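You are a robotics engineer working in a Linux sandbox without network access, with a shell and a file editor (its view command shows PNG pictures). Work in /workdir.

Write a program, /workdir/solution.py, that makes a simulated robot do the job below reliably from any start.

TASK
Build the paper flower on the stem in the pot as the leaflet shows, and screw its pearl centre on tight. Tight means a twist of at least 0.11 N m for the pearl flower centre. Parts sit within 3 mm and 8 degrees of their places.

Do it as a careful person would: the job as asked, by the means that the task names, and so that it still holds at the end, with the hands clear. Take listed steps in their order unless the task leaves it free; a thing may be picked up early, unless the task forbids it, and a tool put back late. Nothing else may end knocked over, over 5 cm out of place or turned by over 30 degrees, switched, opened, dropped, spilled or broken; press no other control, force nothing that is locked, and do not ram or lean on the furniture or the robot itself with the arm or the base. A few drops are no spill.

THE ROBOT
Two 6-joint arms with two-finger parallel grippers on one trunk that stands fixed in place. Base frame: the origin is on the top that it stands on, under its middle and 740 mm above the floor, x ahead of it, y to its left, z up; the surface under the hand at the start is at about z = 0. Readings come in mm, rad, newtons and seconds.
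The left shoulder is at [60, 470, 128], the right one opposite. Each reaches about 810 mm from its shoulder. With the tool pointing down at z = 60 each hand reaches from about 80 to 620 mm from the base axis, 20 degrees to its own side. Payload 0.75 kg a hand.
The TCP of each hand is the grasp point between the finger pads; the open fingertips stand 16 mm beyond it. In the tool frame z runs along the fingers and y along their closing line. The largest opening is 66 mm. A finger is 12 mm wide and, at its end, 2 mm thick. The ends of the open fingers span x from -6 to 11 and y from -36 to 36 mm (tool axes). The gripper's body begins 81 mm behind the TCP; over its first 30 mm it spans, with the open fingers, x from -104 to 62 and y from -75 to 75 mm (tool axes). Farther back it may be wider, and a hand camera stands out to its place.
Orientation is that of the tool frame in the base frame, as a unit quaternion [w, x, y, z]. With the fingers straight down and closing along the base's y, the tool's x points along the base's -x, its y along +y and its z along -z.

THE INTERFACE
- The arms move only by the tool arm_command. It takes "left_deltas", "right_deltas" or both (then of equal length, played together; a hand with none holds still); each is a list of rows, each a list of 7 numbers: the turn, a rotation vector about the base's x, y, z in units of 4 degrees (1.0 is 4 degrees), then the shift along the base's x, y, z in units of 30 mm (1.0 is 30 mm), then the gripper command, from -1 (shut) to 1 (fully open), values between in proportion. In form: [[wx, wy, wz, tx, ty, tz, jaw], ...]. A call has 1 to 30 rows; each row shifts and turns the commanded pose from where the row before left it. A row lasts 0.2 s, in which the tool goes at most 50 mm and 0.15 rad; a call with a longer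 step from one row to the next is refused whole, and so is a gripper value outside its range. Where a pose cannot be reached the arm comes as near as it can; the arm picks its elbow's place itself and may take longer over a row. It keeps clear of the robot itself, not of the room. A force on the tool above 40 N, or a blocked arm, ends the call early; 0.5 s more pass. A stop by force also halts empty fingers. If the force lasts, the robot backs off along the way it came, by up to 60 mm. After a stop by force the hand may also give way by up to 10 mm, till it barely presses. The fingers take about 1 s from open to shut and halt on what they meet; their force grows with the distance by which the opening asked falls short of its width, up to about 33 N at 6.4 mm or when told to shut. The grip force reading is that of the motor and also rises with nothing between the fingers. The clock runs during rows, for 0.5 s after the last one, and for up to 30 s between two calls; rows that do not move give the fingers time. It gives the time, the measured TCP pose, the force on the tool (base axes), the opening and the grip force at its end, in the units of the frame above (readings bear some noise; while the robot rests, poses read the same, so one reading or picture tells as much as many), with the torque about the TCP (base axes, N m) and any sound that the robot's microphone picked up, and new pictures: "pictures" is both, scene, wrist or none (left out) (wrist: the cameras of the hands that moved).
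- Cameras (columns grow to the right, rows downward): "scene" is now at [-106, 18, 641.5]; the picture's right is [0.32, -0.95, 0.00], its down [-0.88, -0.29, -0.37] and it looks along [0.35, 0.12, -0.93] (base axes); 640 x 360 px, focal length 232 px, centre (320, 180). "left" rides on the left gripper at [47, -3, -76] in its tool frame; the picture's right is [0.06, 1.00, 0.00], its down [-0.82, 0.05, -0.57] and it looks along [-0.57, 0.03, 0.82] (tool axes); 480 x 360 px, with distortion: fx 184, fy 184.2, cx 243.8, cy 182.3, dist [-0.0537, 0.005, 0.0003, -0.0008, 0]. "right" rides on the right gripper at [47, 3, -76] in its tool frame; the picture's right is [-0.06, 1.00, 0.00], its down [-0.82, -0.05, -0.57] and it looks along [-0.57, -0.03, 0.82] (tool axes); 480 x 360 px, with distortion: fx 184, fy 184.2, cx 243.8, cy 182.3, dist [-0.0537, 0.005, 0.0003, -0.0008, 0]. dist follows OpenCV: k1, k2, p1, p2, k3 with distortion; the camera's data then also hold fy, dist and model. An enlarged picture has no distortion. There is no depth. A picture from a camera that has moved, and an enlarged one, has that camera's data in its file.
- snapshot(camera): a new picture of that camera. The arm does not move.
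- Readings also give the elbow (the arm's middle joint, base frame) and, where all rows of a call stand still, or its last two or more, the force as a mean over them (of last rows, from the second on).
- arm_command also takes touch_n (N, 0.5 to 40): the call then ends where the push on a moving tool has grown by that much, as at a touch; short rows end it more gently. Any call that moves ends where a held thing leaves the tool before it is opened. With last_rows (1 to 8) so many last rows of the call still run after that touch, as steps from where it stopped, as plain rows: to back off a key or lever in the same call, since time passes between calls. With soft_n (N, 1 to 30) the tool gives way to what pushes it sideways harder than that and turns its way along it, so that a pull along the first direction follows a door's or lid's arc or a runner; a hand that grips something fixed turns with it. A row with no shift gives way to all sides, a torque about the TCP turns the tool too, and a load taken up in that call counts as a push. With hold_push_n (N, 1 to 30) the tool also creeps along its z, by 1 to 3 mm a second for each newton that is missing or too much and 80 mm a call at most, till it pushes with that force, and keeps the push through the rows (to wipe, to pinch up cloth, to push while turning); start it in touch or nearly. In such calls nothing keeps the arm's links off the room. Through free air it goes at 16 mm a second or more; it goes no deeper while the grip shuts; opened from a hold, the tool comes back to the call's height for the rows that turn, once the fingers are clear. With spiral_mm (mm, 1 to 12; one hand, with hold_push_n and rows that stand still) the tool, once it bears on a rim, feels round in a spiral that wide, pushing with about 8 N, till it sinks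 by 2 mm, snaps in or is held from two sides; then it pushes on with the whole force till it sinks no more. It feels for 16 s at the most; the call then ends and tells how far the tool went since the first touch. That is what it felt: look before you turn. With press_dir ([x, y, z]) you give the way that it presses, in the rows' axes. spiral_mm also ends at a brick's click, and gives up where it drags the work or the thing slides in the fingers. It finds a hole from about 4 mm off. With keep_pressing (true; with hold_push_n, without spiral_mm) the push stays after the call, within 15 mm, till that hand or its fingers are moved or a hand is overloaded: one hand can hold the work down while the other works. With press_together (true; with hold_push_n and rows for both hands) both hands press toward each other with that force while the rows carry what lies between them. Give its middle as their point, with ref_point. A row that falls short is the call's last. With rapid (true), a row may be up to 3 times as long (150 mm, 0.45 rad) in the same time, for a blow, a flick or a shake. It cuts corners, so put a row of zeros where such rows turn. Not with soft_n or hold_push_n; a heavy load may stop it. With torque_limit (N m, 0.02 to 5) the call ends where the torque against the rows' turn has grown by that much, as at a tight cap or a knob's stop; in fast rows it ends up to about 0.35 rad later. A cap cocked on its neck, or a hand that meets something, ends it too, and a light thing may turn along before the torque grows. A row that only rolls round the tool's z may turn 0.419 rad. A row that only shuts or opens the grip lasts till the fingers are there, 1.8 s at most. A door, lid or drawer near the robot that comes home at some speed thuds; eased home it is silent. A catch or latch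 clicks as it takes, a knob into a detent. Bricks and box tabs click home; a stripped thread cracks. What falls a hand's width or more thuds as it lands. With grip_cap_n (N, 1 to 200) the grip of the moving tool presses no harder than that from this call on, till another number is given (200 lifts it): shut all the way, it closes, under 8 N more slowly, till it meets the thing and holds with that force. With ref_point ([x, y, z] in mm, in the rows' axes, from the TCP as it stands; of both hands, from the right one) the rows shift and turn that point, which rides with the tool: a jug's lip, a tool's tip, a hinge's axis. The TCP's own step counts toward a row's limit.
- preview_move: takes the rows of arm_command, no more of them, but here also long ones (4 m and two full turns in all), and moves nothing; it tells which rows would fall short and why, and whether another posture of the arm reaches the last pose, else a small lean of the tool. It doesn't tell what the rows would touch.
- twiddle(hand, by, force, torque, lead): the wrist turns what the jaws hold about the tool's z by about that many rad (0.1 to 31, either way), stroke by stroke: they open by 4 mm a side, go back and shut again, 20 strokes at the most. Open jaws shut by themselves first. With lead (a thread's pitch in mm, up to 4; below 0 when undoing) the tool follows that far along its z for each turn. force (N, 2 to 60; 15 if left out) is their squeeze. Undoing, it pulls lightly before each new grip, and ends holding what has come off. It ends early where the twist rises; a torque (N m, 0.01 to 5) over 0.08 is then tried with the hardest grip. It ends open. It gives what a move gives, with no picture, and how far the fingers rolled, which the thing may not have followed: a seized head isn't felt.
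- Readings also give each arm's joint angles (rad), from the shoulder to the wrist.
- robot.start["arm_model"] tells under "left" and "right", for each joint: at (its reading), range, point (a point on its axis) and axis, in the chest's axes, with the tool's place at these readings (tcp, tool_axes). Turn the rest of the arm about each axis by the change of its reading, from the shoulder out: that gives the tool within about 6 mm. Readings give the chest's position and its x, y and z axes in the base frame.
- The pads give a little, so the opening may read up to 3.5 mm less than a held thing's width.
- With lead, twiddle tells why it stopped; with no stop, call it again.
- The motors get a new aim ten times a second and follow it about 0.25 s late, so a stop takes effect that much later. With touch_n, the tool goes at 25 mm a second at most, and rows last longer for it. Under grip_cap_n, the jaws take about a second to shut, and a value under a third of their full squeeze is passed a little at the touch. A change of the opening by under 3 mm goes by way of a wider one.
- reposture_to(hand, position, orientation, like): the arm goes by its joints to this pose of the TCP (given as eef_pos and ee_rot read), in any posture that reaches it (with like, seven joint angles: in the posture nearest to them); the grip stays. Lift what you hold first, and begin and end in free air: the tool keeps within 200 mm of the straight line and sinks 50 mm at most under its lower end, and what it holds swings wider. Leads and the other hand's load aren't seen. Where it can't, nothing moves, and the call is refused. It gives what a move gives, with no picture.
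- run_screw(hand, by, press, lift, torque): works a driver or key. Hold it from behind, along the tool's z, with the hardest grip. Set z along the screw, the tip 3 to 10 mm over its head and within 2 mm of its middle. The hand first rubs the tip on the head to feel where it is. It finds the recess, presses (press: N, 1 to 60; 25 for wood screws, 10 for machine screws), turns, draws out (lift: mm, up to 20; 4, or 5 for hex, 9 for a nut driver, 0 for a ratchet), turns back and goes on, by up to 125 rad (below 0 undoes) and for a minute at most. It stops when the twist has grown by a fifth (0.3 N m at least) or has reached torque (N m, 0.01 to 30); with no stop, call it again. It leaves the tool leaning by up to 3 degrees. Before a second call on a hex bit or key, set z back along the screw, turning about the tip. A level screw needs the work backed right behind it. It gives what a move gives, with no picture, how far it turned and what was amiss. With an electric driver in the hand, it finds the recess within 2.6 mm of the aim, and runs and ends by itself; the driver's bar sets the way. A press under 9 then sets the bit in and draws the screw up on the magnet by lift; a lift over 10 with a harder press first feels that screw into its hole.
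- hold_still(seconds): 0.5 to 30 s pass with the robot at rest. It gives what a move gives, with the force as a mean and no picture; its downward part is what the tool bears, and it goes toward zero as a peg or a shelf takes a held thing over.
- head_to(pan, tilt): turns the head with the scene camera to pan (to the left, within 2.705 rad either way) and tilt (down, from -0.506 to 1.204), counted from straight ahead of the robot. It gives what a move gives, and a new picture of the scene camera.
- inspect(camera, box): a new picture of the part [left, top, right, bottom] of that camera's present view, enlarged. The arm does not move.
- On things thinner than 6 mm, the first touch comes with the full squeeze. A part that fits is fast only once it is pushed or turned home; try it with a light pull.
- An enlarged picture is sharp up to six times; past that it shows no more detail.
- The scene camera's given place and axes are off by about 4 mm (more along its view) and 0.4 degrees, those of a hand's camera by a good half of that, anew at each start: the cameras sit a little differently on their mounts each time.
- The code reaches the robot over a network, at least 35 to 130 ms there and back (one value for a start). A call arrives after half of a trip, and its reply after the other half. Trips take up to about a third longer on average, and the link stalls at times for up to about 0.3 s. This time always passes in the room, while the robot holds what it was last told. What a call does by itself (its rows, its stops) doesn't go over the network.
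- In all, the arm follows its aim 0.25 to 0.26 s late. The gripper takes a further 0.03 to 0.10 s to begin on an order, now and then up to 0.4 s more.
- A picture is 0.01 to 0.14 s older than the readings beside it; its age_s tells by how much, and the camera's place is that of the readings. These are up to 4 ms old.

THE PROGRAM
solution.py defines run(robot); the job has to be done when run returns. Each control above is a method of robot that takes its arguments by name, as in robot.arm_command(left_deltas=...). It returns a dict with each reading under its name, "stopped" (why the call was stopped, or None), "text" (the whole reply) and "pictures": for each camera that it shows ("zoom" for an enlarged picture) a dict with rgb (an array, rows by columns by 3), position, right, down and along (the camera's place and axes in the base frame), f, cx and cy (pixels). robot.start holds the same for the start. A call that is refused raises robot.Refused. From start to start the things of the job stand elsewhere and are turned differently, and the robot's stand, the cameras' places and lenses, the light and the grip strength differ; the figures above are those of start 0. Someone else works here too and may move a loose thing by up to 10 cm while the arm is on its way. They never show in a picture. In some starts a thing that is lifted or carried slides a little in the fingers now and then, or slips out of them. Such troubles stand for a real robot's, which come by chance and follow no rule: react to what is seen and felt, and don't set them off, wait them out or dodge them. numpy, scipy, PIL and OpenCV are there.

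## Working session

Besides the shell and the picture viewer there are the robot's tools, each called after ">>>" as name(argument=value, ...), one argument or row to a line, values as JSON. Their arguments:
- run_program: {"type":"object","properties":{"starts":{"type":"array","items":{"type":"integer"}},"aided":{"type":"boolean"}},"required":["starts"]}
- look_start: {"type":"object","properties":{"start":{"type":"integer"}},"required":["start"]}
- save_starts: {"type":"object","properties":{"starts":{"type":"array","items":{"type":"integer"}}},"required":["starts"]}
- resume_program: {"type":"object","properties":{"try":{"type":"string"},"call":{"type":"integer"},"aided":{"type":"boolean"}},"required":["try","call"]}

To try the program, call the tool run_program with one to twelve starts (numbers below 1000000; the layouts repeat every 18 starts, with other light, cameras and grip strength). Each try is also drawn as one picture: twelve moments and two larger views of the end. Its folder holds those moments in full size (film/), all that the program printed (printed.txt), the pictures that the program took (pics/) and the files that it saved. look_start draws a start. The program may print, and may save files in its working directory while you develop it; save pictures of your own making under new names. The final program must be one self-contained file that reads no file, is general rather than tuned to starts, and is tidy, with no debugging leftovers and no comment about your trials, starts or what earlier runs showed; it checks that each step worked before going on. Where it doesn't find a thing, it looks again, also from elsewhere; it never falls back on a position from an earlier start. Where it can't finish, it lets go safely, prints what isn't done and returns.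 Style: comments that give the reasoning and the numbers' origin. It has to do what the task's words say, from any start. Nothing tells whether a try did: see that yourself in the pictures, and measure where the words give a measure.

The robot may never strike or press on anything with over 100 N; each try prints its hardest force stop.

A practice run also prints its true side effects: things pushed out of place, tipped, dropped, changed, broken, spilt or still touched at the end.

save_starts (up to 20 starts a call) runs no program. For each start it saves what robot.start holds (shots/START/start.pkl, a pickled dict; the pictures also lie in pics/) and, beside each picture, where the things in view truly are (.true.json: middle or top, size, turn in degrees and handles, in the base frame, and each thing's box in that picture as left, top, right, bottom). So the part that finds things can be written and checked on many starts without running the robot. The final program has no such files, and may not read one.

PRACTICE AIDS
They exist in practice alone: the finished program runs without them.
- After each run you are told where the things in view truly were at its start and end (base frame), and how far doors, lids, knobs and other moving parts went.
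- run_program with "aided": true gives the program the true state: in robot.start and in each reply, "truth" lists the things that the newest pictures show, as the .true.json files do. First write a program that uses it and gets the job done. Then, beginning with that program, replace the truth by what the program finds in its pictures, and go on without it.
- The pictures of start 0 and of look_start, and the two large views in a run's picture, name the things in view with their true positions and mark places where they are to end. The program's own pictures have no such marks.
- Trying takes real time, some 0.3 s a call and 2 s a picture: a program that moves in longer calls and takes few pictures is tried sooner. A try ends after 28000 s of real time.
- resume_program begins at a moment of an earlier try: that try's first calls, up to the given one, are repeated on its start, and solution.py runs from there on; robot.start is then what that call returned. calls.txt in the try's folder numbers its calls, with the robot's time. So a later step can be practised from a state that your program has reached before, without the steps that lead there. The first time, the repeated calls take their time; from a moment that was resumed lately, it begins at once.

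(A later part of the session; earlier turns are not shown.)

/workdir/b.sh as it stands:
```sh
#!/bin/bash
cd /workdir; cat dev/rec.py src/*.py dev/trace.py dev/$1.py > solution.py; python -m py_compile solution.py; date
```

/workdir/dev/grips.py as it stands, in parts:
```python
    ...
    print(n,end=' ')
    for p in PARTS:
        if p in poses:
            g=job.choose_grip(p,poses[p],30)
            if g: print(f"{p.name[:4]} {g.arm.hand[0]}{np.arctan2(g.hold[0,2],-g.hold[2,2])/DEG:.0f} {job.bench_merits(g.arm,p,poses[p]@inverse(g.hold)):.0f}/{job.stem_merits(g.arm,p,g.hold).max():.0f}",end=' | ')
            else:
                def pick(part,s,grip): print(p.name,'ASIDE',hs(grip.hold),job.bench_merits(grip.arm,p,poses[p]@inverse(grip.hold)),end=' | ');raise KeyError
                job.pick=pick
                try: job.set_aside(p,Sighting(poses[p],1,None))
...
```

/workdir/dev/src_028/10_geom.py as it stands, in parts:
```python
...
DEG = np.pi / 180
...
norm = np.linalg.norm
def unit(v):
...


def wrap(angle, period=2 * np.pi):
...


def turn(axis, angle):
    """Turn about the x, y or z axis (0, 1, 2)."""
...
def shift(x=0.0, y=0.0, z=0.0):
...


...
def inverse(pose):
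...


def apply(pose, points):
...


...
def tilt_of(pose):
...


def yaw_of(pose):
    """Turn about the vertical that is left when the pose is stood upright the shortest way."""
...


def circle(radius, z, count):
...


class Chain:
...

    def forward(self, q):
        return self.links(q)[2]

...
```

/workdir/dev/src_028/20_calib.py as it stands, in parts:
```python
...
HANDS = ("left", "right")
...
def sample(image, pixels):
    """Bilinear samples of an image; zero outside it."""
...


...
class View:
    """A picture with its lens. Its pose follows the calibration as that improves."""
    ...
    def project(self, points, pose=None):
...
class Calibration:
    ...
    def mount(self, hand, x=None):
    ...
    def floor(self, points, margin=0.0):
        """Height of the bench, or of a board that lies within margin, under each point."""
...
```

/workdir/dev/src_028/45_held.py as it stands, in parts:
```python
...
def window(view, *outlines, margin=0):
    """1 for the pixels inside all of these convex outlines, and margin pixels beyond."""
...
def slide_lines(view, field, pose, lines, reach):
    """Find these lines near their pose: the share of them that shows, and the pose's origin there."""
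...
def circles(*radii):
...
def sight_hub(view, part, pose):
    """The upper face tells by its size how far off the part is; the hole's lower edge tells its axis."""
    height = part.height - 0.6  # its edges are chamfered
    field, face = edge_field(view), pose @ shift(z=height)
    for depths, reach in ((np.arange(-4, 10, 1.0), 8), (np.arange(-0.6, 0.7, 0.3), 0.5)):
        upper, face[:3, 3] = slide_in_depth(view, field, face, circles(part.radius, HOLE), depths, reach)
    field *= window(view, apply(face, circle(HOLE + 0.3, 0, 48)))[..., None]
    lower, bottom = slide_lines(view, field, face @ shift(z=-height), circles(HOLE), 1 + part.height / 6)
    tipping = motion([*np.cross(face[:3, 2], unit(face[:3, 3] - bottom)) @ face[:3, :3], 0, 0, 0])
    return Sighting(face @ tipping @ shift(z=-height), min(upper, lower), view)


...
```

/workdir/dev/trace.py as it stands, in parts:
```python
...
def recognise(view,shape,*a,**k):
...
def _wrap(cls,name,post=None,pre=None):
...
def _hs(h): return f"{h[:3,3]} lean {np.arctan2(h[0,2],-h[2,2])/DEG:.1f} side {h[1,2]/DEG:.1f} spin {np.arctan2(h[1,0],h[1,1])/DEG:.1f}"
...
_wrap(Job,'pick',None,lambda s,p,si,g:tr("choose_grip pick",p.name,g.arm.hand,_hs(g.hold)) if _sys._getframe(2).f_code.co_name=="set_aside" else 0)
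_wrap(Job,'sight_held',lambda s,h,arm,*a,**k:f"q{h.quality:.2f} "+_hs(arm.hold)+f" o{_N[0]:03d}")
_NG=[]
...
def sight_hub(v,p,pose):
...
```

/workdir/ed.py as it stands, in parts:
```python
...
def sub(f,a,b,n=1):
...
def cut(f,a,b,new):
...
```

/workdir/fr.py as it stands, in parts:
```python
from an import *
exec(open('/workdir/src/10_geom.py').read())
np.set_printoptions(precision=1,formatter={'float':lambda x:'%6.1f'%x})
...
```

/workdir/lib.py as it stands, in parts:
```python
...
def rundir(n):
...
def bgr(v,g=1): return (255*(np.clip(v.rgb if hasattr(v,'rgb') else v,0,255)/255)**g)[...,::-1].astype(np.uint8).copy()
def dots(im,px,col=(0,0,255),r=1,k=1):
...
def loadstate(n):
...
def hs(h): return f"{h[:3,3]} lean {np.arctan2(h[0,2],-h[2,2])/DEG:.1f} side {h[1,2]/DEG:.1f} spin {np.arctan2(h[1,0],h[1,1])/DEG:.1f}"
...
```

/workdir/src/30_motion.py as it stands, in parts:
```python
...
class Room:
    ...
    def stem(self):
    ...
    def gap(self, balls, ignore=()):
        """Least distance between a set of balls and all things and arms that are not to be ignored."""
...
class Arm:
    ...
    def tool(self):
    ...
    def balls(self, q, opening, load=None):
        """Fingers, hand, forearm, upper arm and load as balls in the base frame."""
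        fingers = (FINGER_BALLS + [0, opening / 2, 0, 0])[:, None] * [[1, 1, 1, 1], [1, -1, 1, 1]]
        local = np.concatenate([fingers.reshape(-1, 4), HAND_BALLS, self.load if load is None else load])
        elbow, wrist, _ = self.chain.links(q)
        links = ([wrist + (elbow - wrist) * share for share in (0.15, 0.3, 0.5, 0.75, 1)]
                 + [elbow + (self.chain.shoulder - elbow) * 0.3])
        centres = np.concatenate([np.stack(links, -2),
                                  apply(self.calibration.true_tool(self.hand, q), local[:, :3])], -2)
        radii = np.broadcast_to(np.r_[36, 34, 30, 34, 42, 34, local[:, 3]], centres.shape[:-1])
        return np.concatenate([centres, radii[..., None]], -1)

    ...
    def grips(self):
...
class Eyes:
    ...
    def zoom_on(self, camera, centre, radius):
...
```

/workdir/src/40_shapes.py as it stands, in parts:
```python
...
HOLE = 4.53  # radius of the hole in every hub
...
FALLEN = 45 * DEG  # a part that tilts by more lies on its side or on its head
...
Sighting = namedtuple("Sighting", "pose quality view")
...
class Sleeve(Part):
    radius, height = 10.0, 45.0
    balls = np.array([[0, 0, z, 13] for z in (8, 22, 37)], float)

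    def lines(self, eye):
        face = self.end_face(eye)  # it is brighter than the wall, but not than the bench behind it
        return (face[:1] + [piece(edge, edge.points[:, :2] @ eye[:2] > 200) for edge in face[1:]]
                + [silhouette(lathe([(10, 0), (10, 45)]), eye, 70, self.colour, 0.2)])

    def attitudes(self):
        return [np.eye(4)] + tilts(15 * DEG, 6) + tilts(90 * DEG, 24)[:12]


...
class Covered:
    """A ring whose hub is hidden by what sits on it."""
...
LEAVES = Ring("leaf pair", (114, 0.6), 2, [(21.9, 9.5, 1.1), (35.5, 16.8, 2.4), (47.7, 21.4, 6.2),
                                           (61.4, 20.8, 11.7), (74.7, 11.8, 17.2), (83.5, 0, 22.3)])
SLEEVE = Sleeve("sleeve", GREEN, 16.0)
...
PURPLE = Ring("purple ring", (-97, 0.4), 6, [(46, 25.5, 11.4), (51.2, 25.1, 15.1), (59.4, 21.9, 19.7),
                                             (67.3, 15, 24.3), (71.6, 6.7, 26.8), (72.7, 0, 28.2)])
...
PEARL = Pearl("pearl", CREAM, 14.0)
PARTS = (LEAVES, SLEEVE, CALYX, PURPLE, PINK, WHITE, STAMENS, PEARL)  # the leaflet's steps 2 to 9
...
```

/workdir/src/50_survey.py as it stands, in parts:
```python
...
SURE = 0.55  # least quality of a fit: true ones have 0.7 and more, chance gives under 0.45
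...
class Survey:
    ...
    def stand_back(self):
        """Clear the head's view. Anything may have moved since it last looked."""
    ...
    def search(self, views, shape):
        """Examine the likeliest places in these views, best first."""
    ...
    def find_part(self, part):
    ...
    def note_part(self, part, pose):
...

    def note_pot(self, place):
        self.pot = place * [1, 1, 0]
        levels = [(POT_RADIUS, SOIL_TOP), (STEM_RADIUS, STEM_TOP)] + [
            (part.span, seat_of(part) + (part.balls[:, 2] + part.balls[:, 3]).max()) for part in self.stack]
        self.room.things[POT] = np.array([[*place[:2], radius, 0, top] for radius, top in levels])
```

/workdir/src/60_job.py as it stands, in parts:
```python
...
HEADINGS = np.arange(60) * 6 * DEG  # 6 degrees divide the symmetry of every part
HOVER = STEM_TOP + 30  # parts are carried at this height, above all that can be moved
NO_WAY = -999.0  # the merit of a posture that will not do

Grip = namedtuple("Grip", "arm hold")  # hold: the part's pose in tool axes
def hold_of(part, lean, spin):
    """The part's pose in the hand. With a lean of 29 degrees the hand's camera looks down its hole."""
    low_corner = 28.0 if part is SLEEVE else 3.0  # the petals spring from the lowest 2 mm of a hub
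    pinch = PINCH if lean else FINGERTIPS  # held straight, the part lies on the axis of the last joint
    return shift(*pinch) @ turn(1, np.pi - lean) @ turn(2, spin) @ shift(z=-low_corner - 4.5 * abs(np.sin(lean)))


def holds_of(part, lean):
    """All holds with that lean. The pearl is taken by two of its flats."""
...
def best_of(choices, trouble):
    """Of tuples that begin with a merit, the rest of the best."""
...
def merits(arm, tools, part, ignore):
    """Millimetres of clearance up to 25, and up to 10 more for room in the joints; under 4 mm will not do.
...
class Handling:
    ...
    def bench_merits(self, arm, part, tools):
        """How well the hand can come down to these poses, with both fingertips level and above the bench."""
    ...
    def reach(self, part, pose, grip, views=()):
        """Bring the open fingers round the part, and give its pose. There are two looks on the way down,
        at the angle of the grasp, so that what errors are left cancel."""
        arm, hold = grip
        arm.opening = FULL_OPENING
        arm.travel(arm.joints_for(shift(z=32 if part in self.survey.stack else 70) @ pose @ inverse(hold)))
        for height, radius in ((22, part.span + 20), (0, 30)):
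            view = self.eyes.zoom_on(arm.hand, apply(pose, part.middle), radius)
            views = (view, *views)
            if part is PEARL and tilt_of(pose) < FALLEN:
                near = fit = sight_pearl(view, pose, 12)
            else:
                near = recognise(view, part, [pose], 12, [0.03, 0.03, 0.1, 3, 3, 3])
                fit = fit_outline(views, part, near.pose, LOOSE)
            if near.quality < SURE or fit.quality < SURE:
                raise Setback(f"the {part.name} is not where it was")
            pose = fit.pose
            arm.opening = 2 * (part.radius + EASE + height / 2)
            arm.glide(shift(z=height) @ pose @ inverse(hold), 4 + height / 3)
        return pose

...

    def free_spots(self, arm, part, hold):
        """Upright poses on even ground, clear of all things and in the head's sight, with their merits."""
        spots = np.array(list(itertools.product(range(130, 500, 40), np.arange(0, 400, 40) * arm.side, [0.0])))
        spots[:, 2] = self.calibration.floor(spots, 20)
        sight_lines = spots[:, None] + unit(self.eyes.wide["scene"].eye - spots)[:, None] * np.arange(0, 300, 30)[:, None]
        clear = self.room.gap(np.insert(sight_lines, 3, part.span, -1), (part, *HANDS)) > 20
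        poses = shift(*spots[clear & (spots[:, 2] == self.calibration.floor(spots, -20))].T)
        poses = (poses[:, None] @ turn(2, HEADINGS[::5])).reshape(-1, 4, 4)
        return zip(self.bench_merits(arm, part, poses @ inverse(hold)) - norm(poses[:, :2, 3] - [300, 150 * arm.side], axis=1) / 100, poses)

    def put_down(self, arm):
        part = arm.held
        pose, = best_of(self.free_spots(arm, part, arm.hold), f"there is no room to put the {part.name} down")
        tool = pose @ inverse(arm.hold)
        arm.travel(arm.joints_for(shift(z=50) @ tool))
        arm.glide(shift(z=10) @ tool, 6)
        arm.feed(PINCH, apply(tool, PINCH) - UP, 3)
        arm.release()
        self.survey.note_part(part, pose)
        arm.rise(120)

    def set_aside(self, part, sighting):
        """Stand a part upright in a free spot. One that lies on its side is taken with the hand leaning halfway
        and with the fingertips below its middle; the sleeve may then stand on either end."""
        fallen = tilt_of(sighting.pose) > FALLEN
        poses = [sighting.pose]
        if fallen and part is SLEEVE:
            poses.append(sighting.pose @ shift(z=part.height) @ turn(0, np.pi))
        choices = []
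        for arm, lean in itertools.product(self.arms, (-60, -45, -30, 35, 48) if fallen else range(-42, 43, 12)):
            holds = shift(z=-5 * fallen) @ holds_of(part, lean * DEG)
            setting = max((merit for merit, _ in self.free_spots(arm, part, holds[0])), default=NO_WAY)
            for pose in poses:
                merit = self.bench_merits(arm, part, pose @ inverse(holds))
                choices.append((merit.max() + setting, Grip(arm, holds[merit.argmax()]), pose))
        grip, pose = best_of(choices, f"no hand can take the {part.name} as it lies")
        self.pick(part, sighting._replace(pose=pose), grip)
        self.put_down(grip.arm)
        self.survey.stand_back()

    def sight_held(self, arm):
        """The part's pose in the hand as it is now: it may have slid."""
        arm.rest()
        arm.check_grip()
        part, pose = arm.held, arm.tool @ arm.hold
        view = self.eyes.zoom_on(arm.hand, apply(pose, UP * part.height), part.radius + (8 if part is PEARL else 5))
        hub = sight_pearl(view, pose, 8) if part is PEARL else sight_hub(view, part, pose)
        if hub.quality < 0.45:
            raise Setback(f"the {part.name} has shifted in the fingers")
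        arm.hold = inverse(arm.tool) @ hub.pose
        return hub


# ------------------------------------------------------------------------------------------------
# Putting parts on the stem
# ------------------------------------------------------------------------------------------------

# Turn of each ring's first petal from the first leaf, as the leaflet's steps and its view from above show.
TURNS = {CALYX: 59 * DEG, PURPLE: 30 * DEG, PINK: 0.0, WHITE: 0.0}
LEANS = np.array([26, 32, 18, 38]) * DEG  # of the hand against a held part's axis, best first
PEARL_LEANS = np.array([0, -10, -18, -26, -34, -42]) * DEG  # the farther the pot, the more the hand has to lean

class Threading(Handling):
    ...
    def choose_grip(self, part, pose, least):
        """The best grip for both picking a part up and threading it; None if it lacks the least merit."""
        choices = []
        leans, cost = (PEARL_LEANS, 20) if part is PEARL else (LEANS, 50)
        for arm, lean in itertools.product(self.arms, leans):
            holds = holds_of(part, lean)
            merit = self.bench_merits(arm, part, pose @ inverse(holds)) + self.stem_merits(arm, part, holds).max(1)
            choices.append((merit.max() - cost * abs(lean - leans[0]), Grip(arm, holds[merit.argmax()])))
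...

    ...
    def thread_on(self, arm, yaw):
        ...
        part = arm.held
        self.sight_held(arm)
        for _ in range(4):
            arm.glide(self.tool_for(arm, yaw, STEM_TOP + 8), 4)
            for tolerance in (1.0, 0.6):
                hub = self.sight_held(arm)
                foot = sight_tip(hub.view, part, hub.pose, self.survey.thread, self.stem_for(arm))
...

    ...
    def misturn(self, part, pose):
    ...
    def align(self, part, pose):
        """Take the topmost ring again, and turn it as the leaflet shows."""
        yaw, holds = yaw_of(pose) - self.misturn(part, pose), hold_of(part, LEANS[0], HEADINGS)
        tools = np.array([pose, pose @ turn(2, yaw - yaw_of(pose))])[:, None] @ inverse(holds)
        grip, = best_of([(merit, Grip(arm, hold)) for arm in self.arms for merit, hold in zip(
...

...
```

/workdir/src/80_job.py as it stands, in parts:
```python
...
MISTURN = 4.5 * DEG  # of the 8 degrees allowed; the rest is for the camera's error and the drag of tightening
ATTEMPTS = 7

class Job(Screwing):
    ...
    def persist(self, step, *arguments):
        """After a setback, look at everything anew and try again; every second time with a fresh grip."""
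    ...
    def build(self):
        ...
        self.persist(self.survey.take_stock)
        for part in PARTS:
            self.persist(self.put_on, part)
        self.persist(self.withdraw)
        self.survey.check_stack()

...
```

```bash
cd /workdir && cat > e1.py <<'EOF'
from ed import *
f='src/10_geom.py'
sub(f,'''    def forward(self, q):''','''    def corner(self, q):
        """The upper arm is cranked: its corner sticks out 60 mm behind the elbow."""
        pose = turn(2, self.sense * q[..., 0]) @ turn(1, q[..., 1])
        return self.shoulder + pose[..., :3, 2] * self.upper * np.cos(self.crank)

    def forward(self, q):''')
f='src/30_motion.py'
sub(f,'''        links = ([wrist + (elbow - wrist) * share for share in (0.15, 0.3, 0.5, 0.75, 1)]
                 + [elbow + (self.chain.shoulder - elbow) * 0.3])
''','''        links = [wrist + (elbow - wrist) * share for share in (0.15, 0.3, 0.5, 0.75, 1)] + [self.chain.corner(q)]
''')
sub(f,'np.r_[36, 34, 30, 34, 42, 34, local','np.r_[36, 34, 30, 34, 42, 42, local')
f='src/40_shapes.py'
sub(f,'''    radius, height = 10.0, 45.0
''','''    radius, height, fold = 10.0, 45.0, 360
''')
f='src/45_held.py'
sub(f,'''    field *= window(view, apply(face, circle(HOLE + 0.3, 0, 48)))[..., None]
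    lower, bottom = slide_lines(view, field, face @ shift(z=-height), circles(HOLE), 1 + part.height / 6)
''','''    hole = window(view, apply(face, circle(HOLE - 0.2, 0, 48)))
    lower, bottom = slide_lines(view, field * hole[..., None], face @ shift(z=-height), circles(HOLE), 1 + height / 6)
    lower /= max(sample(hole, view.project(bottom + circle(HOLE, 0, 48) @ face[:3, :3].T)).mean(), 0.35)  # may show
''')
f='src/60_job.py'
sub(f,'With a lean of 29 degrees','With a lean of 26 degrees')
sub(f,'''            pose = fit.pose
''','''            spin = yaw_of(inverse(pose) @ fit.pose)  # as far as the part looks the same, the hand need not follow that
            pose = fit.pose @ turn(2, wrap(spin, 2 * np.pi / part.fold) - spin)
''')
cut(f,'    def free_spots(','    def put_down(','''    def free_spots(self, arm, part, hold):
        """Upright poses on even ground, well away from the flower and in the head's sight, with their merits.
        The best lie 400 mm from the shoulder that is nearer to the pot."""
        spots = np.array(list(itertools.product(range(130, 500, 40), range(-400, 400, 40), [0.0])))
        spots[:, 2] = self.calibration.floor(spots, 20)
        spots = spots[(spots[:, 2] == self.calibration.floor(spots, -20)) & (norm(spots - self.survey.pot, axis=1) > CRAMPED)]
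        sight_lines = spots[:, None] + unit(self.eyes.wide["scene"].eye - spots)[:, None] * np.arange(0, 300, 30)[:, None]
        spots = spots[self.room.gap(np.insert(sight_lines, 3, part.span, -1), (part, *HANDS)) > 20]
        poses = (shift(*spots.T)[:, None] @ turn(2, HEADINGS[::5])).reshape(-1, 4, 4)
        shoulder = min((other.chain.shoulder for other in self.arms), key=lambda point: norm(point - self.survey.pot))
        detour = abs(norm(poses[:, :3, 3] - shoulder, axis=1) - 400)
        return zip(self.bench_merits(arm, part, poses @ inverse(hold)) - detour / 20, poses)

''')
cut(f,'    def set_aside(','    def sight_held(','''    def bench_grips(self, part, pose):
        """Ways (merit, grip, the part's pose) to take a part so that it can be stood up. One that lies on its side is
        taken with the hand leaning halfway and the fingertips below its middle; the sleeve may stand on either end."""
        fallen = tilt_of(pose) > FALLEN
        poses = [pose, pose @ shift(z=part.height) @ turn(0, np.pi)] if fallen and part is SLEEVE else [pose]
        leans = (-60, -45, -30, 35, 48) if fallen else range(-42, 43, 6)
        for arm, lean, either in itertools.product(self.arms, leans, poses):
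            holds = shift(z=-5 * fallen) @ holds_of(part, lean * DEG)
            merit = self.bench_merits(arm, part, either @ inverse(holds))
            yield merit.max(), Grip(arm, holds[merit.argmax()]), either

    def set_aside(self, part, sighting):
        """Stand a part upright in a free spot."""
        choices = [(merit + max((spot[0] for spot in self.free_spots(*grip[:1], part, grip.hold)), default=NO_WAY), grip, pose)
                   for merit, grip, pose in self.bench_grips(part, sighting.pose) if merit > NO_WAY / 2]
        grip, pose = best_of(choices, f"no hand can take the {part.name} as it lies")
        self.pick(part, sighting._replace(pose=pose), grip)
        self.put_down(grip.arm)
        self.survey.stand_back()

    def make_room(self, ring):
        """Set aside the parts that no hand could well get at once this wide ring is on the stem."""
        survey = self.survey
        for part in PARTS[PARTS.index(ring) + 1:]:
            if part in survey.places and norm(survey.places[part] - survey.pot) < CRAMPED:
                sighting, best = survey.find_part(part), []
                for coming in ([ring], []):
                    survey.note_pot(survey.pot, coming)
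                    best.append(max(merit for merit, _, _ in self.bench_grips(part, sighting.pose)))
                if best[0] < min(best[1] - 3, 20):
                    self.set_aside(part, sighting)

''')
sub(f,'self.free_spots(*grip[:1], part, grip.hold)','self.free_spots(part, *grip)')
sub(f,'def free_spots(self, arm, part, hold)','def free_spots(self, part, arm, hold)')
sub(f,'self.free_spots(arm, part, arm.hold)','self.free_spots(part, arm, arm.hold)')
sub(f,'''NO_WAY = ''','''CRAMPED = 190.0  # within this distance of the stem, the flower may be in a hand's way
NO_WAY = ''')
sub(f,'''PEARL_LEANS = ''','''SLEEVE_LEANS = np.array([26, 29, 23]) * DEG  # beyond these, the camera does not see through its long hole
PEARL_LEANS = ''')
sub(f,'''(PEARL_LEANS, 20) if part is PEARL else (LEANS, 50)''','''{PEARL: (PEARL_LEANS, 20), SLEEVE: (SLEEVE_LEANS, 100)}.get(part, (LEANS, 50))''')
sub(f,'''        self.sight_held(arm)
        for _ in range(4):
''','''        self.sight_held(arm)
        if part in TURNS:
            self.sight_petals(arm)
        for _ in range(4):
''')
sub(f,'''        arm.hold = inverse(arm.tool) @ hub.pose
        return hub
''','''        arm.hold = inverse(arm.tool) @ hub.pose
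        return hub

    def sight_petals(self, arm):
        """A held ring may also have turned in the fingers."""
        pose = arm.tool @ arm.hold
        view = self.eyes.zoom_on(arm.hand, pose[:3, 3], arm.held.span + 10)
        guesses = list(pose @ turn(2, np.arange(-21, 22, 3) * DEG))
        petals = recognise(view, Covered(arm.held), guesses, 2, [0.01, 0.01, 0.2, 0.3, 0.3, 1])
        if petals.quality > SURE:
            arm.hold = arm.hold @ turn(2, yaw_of(inverse(pose) @ petals.pose))
''')
sub(f,'''        """Take the topmost ring again, and turn it as the leaflet shows."""
        yaw, holds = yaw_of(pose) - self.misturn(part, pose), hold_of(part, LEANS[0], HEADINGS)
''','''        """Take the topmost ring again, and turn it as the leaflet shows. It is held high on its hub:
        fingers that press on its petals would drag the rings below it round."""
        yaw, holds = yaw_of(pose) - self.misturn(part, pose), holds_of(part, LEANS[0]) @ shift(z=-3)
''')
f='src/50_survey.py'
sub(f,'''    def note_pot(self, place):
''','''    def note_pot(self, place, coming=()):
        """Its bulk is that of the flower so far, and of the parts that are about to come."""
''')
sub(f,'''.max()) for part in self.stack]''','''.max()) for part in (*self.stack, *coming)]''')
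f='src/80_job.py'
sub(f,'''        for part in PARTS:
''','''        for part in PARTS:
            if part in (LEAVES, PURPLE):
                self.persist(self.make_room, part)
''')
sub(f,'ATTEMPTS = 7','ATTEMPTS = 9')
sub('dev/grips.py','''    for p in PARTS:
''','''    for p in PARTS:
        if p in(LEAVES,PURPLE):
            job.survey.find_part=lambda q:Sighting(poses[q],1,None)
            def pick(part,s,grip):
                po,=best_of(job.free_spots(part,*grip),'');print('EARLY',part.name,grip.arm.hand,hs(grip.hold)[20:],job.bench_merits(grip.arm,part,poses[part]@inverse(grip.hold)).round(),po[:3,3],end=' | ');poses[part]=po;job.survey.note_part(part,po)
            job.pick=pick;job.put_down=lambda a:0;job.make_room(p)
''')
sub('dev/trace.py','_wrap(Job,\'sight_held\'','_wrap(Job,\'sight_petals\',lambda s,r,arm:_hs(arm.hold))\n_wrap(Job,\'sight_held\'')
EOF
./py e1.py; rm e1.py; time ./py dev/grips.py; cat > /tmp/a.py <<'EOF'
import sys; sys.path.insert(0,'/workdir')
from lib import *
import re
for n in ('35.31','35.29','35.30','35.33','33.8','31.7','31.9'):
    L,cal=loadstate(n);print(n,end=' ');part=None
    for l in open(rundir(n)+'/trace.txt'):
        m=re.search(r'choose_grip (?:pick )?(.*?) (left|right)',l)
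        if m: part=[p for p in PARTS if p.name==m[1]][0];hand=m[2];first=1
        m=re.search(r'\[(\d+) .*(grasp|sight_held) (q[\d.]+ )?\[(.*)\] lean (\S+) side (\S+) spin (\S+)',l)
        if m and part is not PEARL:
            if m[2]=='grasp': hold=shift(*map(float,m[4].split()))@turn(1,np.pi-float(m[5])*DEG)
            elif first:
                first=0;v=View(L[int(m[1])][2]['pictures']['zoom'],hand,cal);tool=v.pose@inverse(cal.mount(hand));s=sight_hub(v,part,tool@hold);h=inverse(tool)@s.pose
                print(f"{part.name[:4]} {m[3]}>{s.quality:.2f} {m[5]}>{np.arctan2(h[0,2],-h[2,2])/DEG:.1f} {m[6]}>{h[1,2]/DEG:.1f}",end=' | ')
    print()
EOF
./py /tmp/a.py
```

```text
0 leaf r26 24/34 | slee r26 29/34 | caly r26 24/34 | purp l26 31/34 | pink l26 30/34 | whit r26 30/34 | stam l26 31/34 | pear r-18 25/35 | W l  -18.0 150
1 leaf r26 30/34 | slee l26 34/34 | caly r26 30/34 | purp l26 30/34 | pink l26 30/34 | whit r26 24/34 | stam r26 24/34 | pear r-10 26/35 | W r  0.0 s 336
2 leaf r26 30/31 | slee l26 34/30 | caly r26 24/31 | purp l26 30/33 | pink l26 30/33 | whit r26 30/31 | stam l26 30/33 | pear l-26 23/35 | W l  -34.0 120
3 leaf r26 30/34 | slee l26 34/34 | caly r26 30/34 | purp l26 31/34 | pink l26 30/34 | whit r26 31/34 | stam l26 24/34 | pear r-10 26/35 | W l  0.0 s 336
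4 leaf r26 30/34 | slee r26 33/34 | caly r26 24/34 | purp l26 30/34 | pink l26 30/34 | whit r26 31/34 | stam l26 30/34 | pear r-18 15/35 | W r  0.0 s 336
5 leaf r26 31/34 | slee r26 35/34 | caly r26 24/34 | purp l26 31/34 | pink l26 30/34 | whit l26 24/34 | stam l26 24/34 | pear r-10 32/35 | W r  -10.0 174
6 leaf r26 30/32 | slee l26 34/32 | caly r26 30/32 | purp l26 30/34 | pink l26 30/34 | whit l26 24/34 | stam l26 24/34 | pear r-26 29/35 | W l  -34.0 126
7 leaf r26 24/34 | slee l26 34/34 | caly r26 30/34 | purp l26 31/34 | pink l26 24/34 | whit l26 23/34 | stam r26 24/34 | pear r-10 25/34 | W l  0.0 s 336
8 leaf r26 31/34 | slee r26 34/33 | caly r26 24/34 | purp l26 30/34 | pink l26 24/34 | whit r26 24/34 | stam l26 31/34 | pear r-18 25/31 | W r  -34.0 132
9 leaf r26 30/32 | slee l26 35/31 | caly r26 30/32 | purp l26 30/33 | pink l26 24/33 | whit r26 24/32 | stam l26 30/33 | pear r-26 29/34 | W l  -34.0 120
10 leaf r26 30/34 | slee r26 34/34 | caly r26 24/34 | purp l26 30/30 | pink l26 31/30 | whit r26 30/34 | stam r26 18/34 | pear r-26 19/35 | W r  0.0 s 336
11 EARLY pearl right lean 12.0 side 0.0 spin -30.0 26.0 [ 330. -200.    6.] | leaf r26 30/34 | slee l26 35/34 | caly r26 24/34 | purp l26 30/34 | pink l26 30/34 | whit r26 24/34 | stam l26 31/34 | pear r-10 32/35 | W r  0.0 s 330
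12 leaf r26 30/34 | slee l26 35/34 | caly r26 30/34 | purp l26 31/34 | pink l26 25/34 | whit r26 25/34 | stam l26 25/34 | pearl ASIDE [-0.12  0.   20.55] lean 30.0 side 0.0 spin -60.0 23.672297776009064 | W l  0.0 s 330
13 leaf r26 30/34 | slee l26 34/34 | caly r26 24/34 | purp l26 30/34 | pink l26 31/34 | whit r26 31/34 | stam l26 24/34 | pearl ASIDE [-0.12  0.   20.55] lean 30.0 side 0.0 spin -30.0 29.414276856373192 | W l  0.0 s 336
14 leaf r26 31/34 | slee l26 35/30 | caly r26 24/34 | purp l26 30/33 | pink l26 30/33 | whit r26 24/34 | stam l26 30/33 | pear r0 32/35 | W r  0.0 s 336
15 leaf r26 30/34 | sleeve ASIDE [23.25  0.   39.05] lean -42.0 side 0.0 spin 78.0 22.60336347023895 | caly r26 31/34 | purp l38 27/29 | pink r26 29/34 | whit r26 30/34 | stam r32 22/34 | pear r-10 26/35 | W r  0.0 s 336
16 leaf r26 24/34 | slee l26 17/34 | caly r26 30/34 | purp l26 30/34 | pink l26 25/34 | whit l18 25/34 | stam l26 24/34 | pear r-18 31/35 | W l  -18.0 162
17 leaf r26 24/34 | slee l26 34/32 | caly r26 24/34 | purp l26 30/34 | pink l26 31/34 | whit r26 31/34 | stam l26 23/34 | pear r-10 25/35 | W r  0.0 s 336
35.31 leaf q0.93 >0.83 24.9>26.9 0.2>1.1 | slee q0.91 >0.92 24.3>24.3 0.7>0.6 | caly q0.88 >0.72 25.0>26.9 -0.1>2.7 | purp q0.89 >0.89 26.7>24.5 0.8>-0.5 | pink q0.92 >0.92 26.0>25.0 -0.6>-1.0 | whit q0.83 >0.83 27.2>27.2 -1.1>0.6 | stam q0.76 >0.76 26.5>24.2 1.1>-0.5 | 
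35.29 leaf q0.94 >0.91 26.9>26.9 0.5>1.1 | slee q0.91 >0.92 26.5>26.5 -0.1>-0.2 | caly q0.91 >0.89 28.1>26.9 -0.0>1.1 | purp q0.91 >0.91 26.6>26.0 0.9>-0.5 | pink q0.92 >0.92 27.2>26.1 1.4>-0.0 | whit q0.76 >0.76 24.4>24.3 -1.4>1.0 | stam q0.81 >0.81 24.6>26.6 1.3>-0.6 | 
35.30 leaf q0.91 >0.90 26.1>26.0 -0.8>-0.0 | slee q0.90 >0.90 26.5>26.5 0.4>0.7 | caly q0.89 >0.89 25.1>25.7 -0.1>-0.0 | purp q0.88 >0.88 25.2>26.2 0.9>0.5 | pink q0.92 >0.93 25.4>25.9 0.8>-0.5 | whit q0.87 >0.87 26.5>25.8 -2.4>-0.0 | stam q0.78 >0.78 24.5>26.6 1.4>-0.0 | 
35.33 leaf q0.91 >0.91 25.6>25.1 0.7>0.5 | slee q0.45 >0.35 26.5>26.4 -4.7>-3.8 | slee q0.46 >0.90 21.3>31.9 1.1>-0.2 | 
33.8 leaf q0.90 >0.90 24.8>24.3 -0.2>-0.1 | slee q0.91 >0.91 25.3>25.2 -0.7>-0.7 | caly q0.90 >0.90 26.8>26.8 -0.9>-0.5 | purp q0.88 >0.88 26.4>26.3 0.6>-0.6 | pink q0.88 >0.87 26.2>26.7 0.5>-0.6 | whit q0.90 >0.90 25.3>25.2 -0.7>-0.1 | stam q0.86 >0.85 25.2>25.2 -0.3>-0.5 | 
31.7 leaf q0.91 >0.83 25.6>26.1 1.4>1.6 | slee q0.90 >0.90 24.7>24.9 -0.2>0.1 | caly q0.94 >0.94 27.4>26.9 0.7>0.6 | purp q0.93 >0.92 25.9>25.9 0.1>0.0 | pink q0.88 >0.88 25.0>25.4 0.0>-0.5 | whit q0.90 >0.89 25.6>25.6 1.4>0.0 | stam q0.78 >0.78 24.4>25.3 -1.4>1.6 | 
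31.9 leaf q0.86 >0.85 25.2>25.0 -0.8>1.6 | slee q0.91 >0.90 27.1>27.2 0.3>0.3 | caly q0.94 >0.90 26.7>26.1 0.5>1.6 | purp q0.91 >0.91 27.0>27.0 0.9>-0.6 | pink q0.92 >0.92 27.8>26.1 0.7>-0.0 | whit q0.94 >0.83 26.8>26.6 -1.0>2.2 | stam q0.86 >0.85 26.3>25.7 0.3>0.1 | 
real	2m18.574s
user	2m16.912s
sys	0m0.397s
```

```bash
cd /workdir && cat > dev/hubs.py <<'EOF'
from lib import *
import re
def cases(runs):
  for n in runs:
    L,cal=loadstate(n);part=None
    for l in open(rundir(n)+'/trace.txt'):
        m=re.search(r'choose_grip (?:pick )?(.*?) (left|right)',l)
        if m: part=[p for p in PARTS if p.name==m[1]][0];hand=m[2];k=0
        m=re.search(r'\[(\d+) .*(grasp|sight_held) (q[\d.]+ )?\[(.*)\] lean (\S+) side (\S+) spin (\S+)',l)
        if m and part is not PEARL:
            if m[2]=='grasp': hold=shift(*map(float,m[4].split()))@turn(1,np.pi-float(m[5])*DEG)
            else:
                v=View(L[int(m[1])][2]['pictures']['zoom'],hand,cal);tool=v.pose@inverse(cal.mount(hand));k+=1
                yield n,k,part,v,tool,hold
EOF
cat > /tmp/a.py <<'EOF'
import sys; sys.path[:0]=['/workdir','/workdir/dev']
from hubs import *
ims=[]
for n,k,part,v,tool,hold in cases(['35.31','31.9']):
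    if k>1 or part is SLEEVE: continue
    s=sight_hub(v,part,tool@hold);im=dots(bgr(v,.7),v.project(apply(s.pose,circle(HOLE,0,24))));c=v.project(s.pose[:3,3]).astype(int)
    ims.append(cv2.resize(cv2.getRectSubPix(im,(200,200),tuple(map(float,c))),(380,380)))
cv2.imwrite('/tmp/m.png',np.vstack([np.hstack(ims[i:i+4]) for i in (0,4,8)]))
EOF
./py /tmp/a.py
```

```text
(no output)
```

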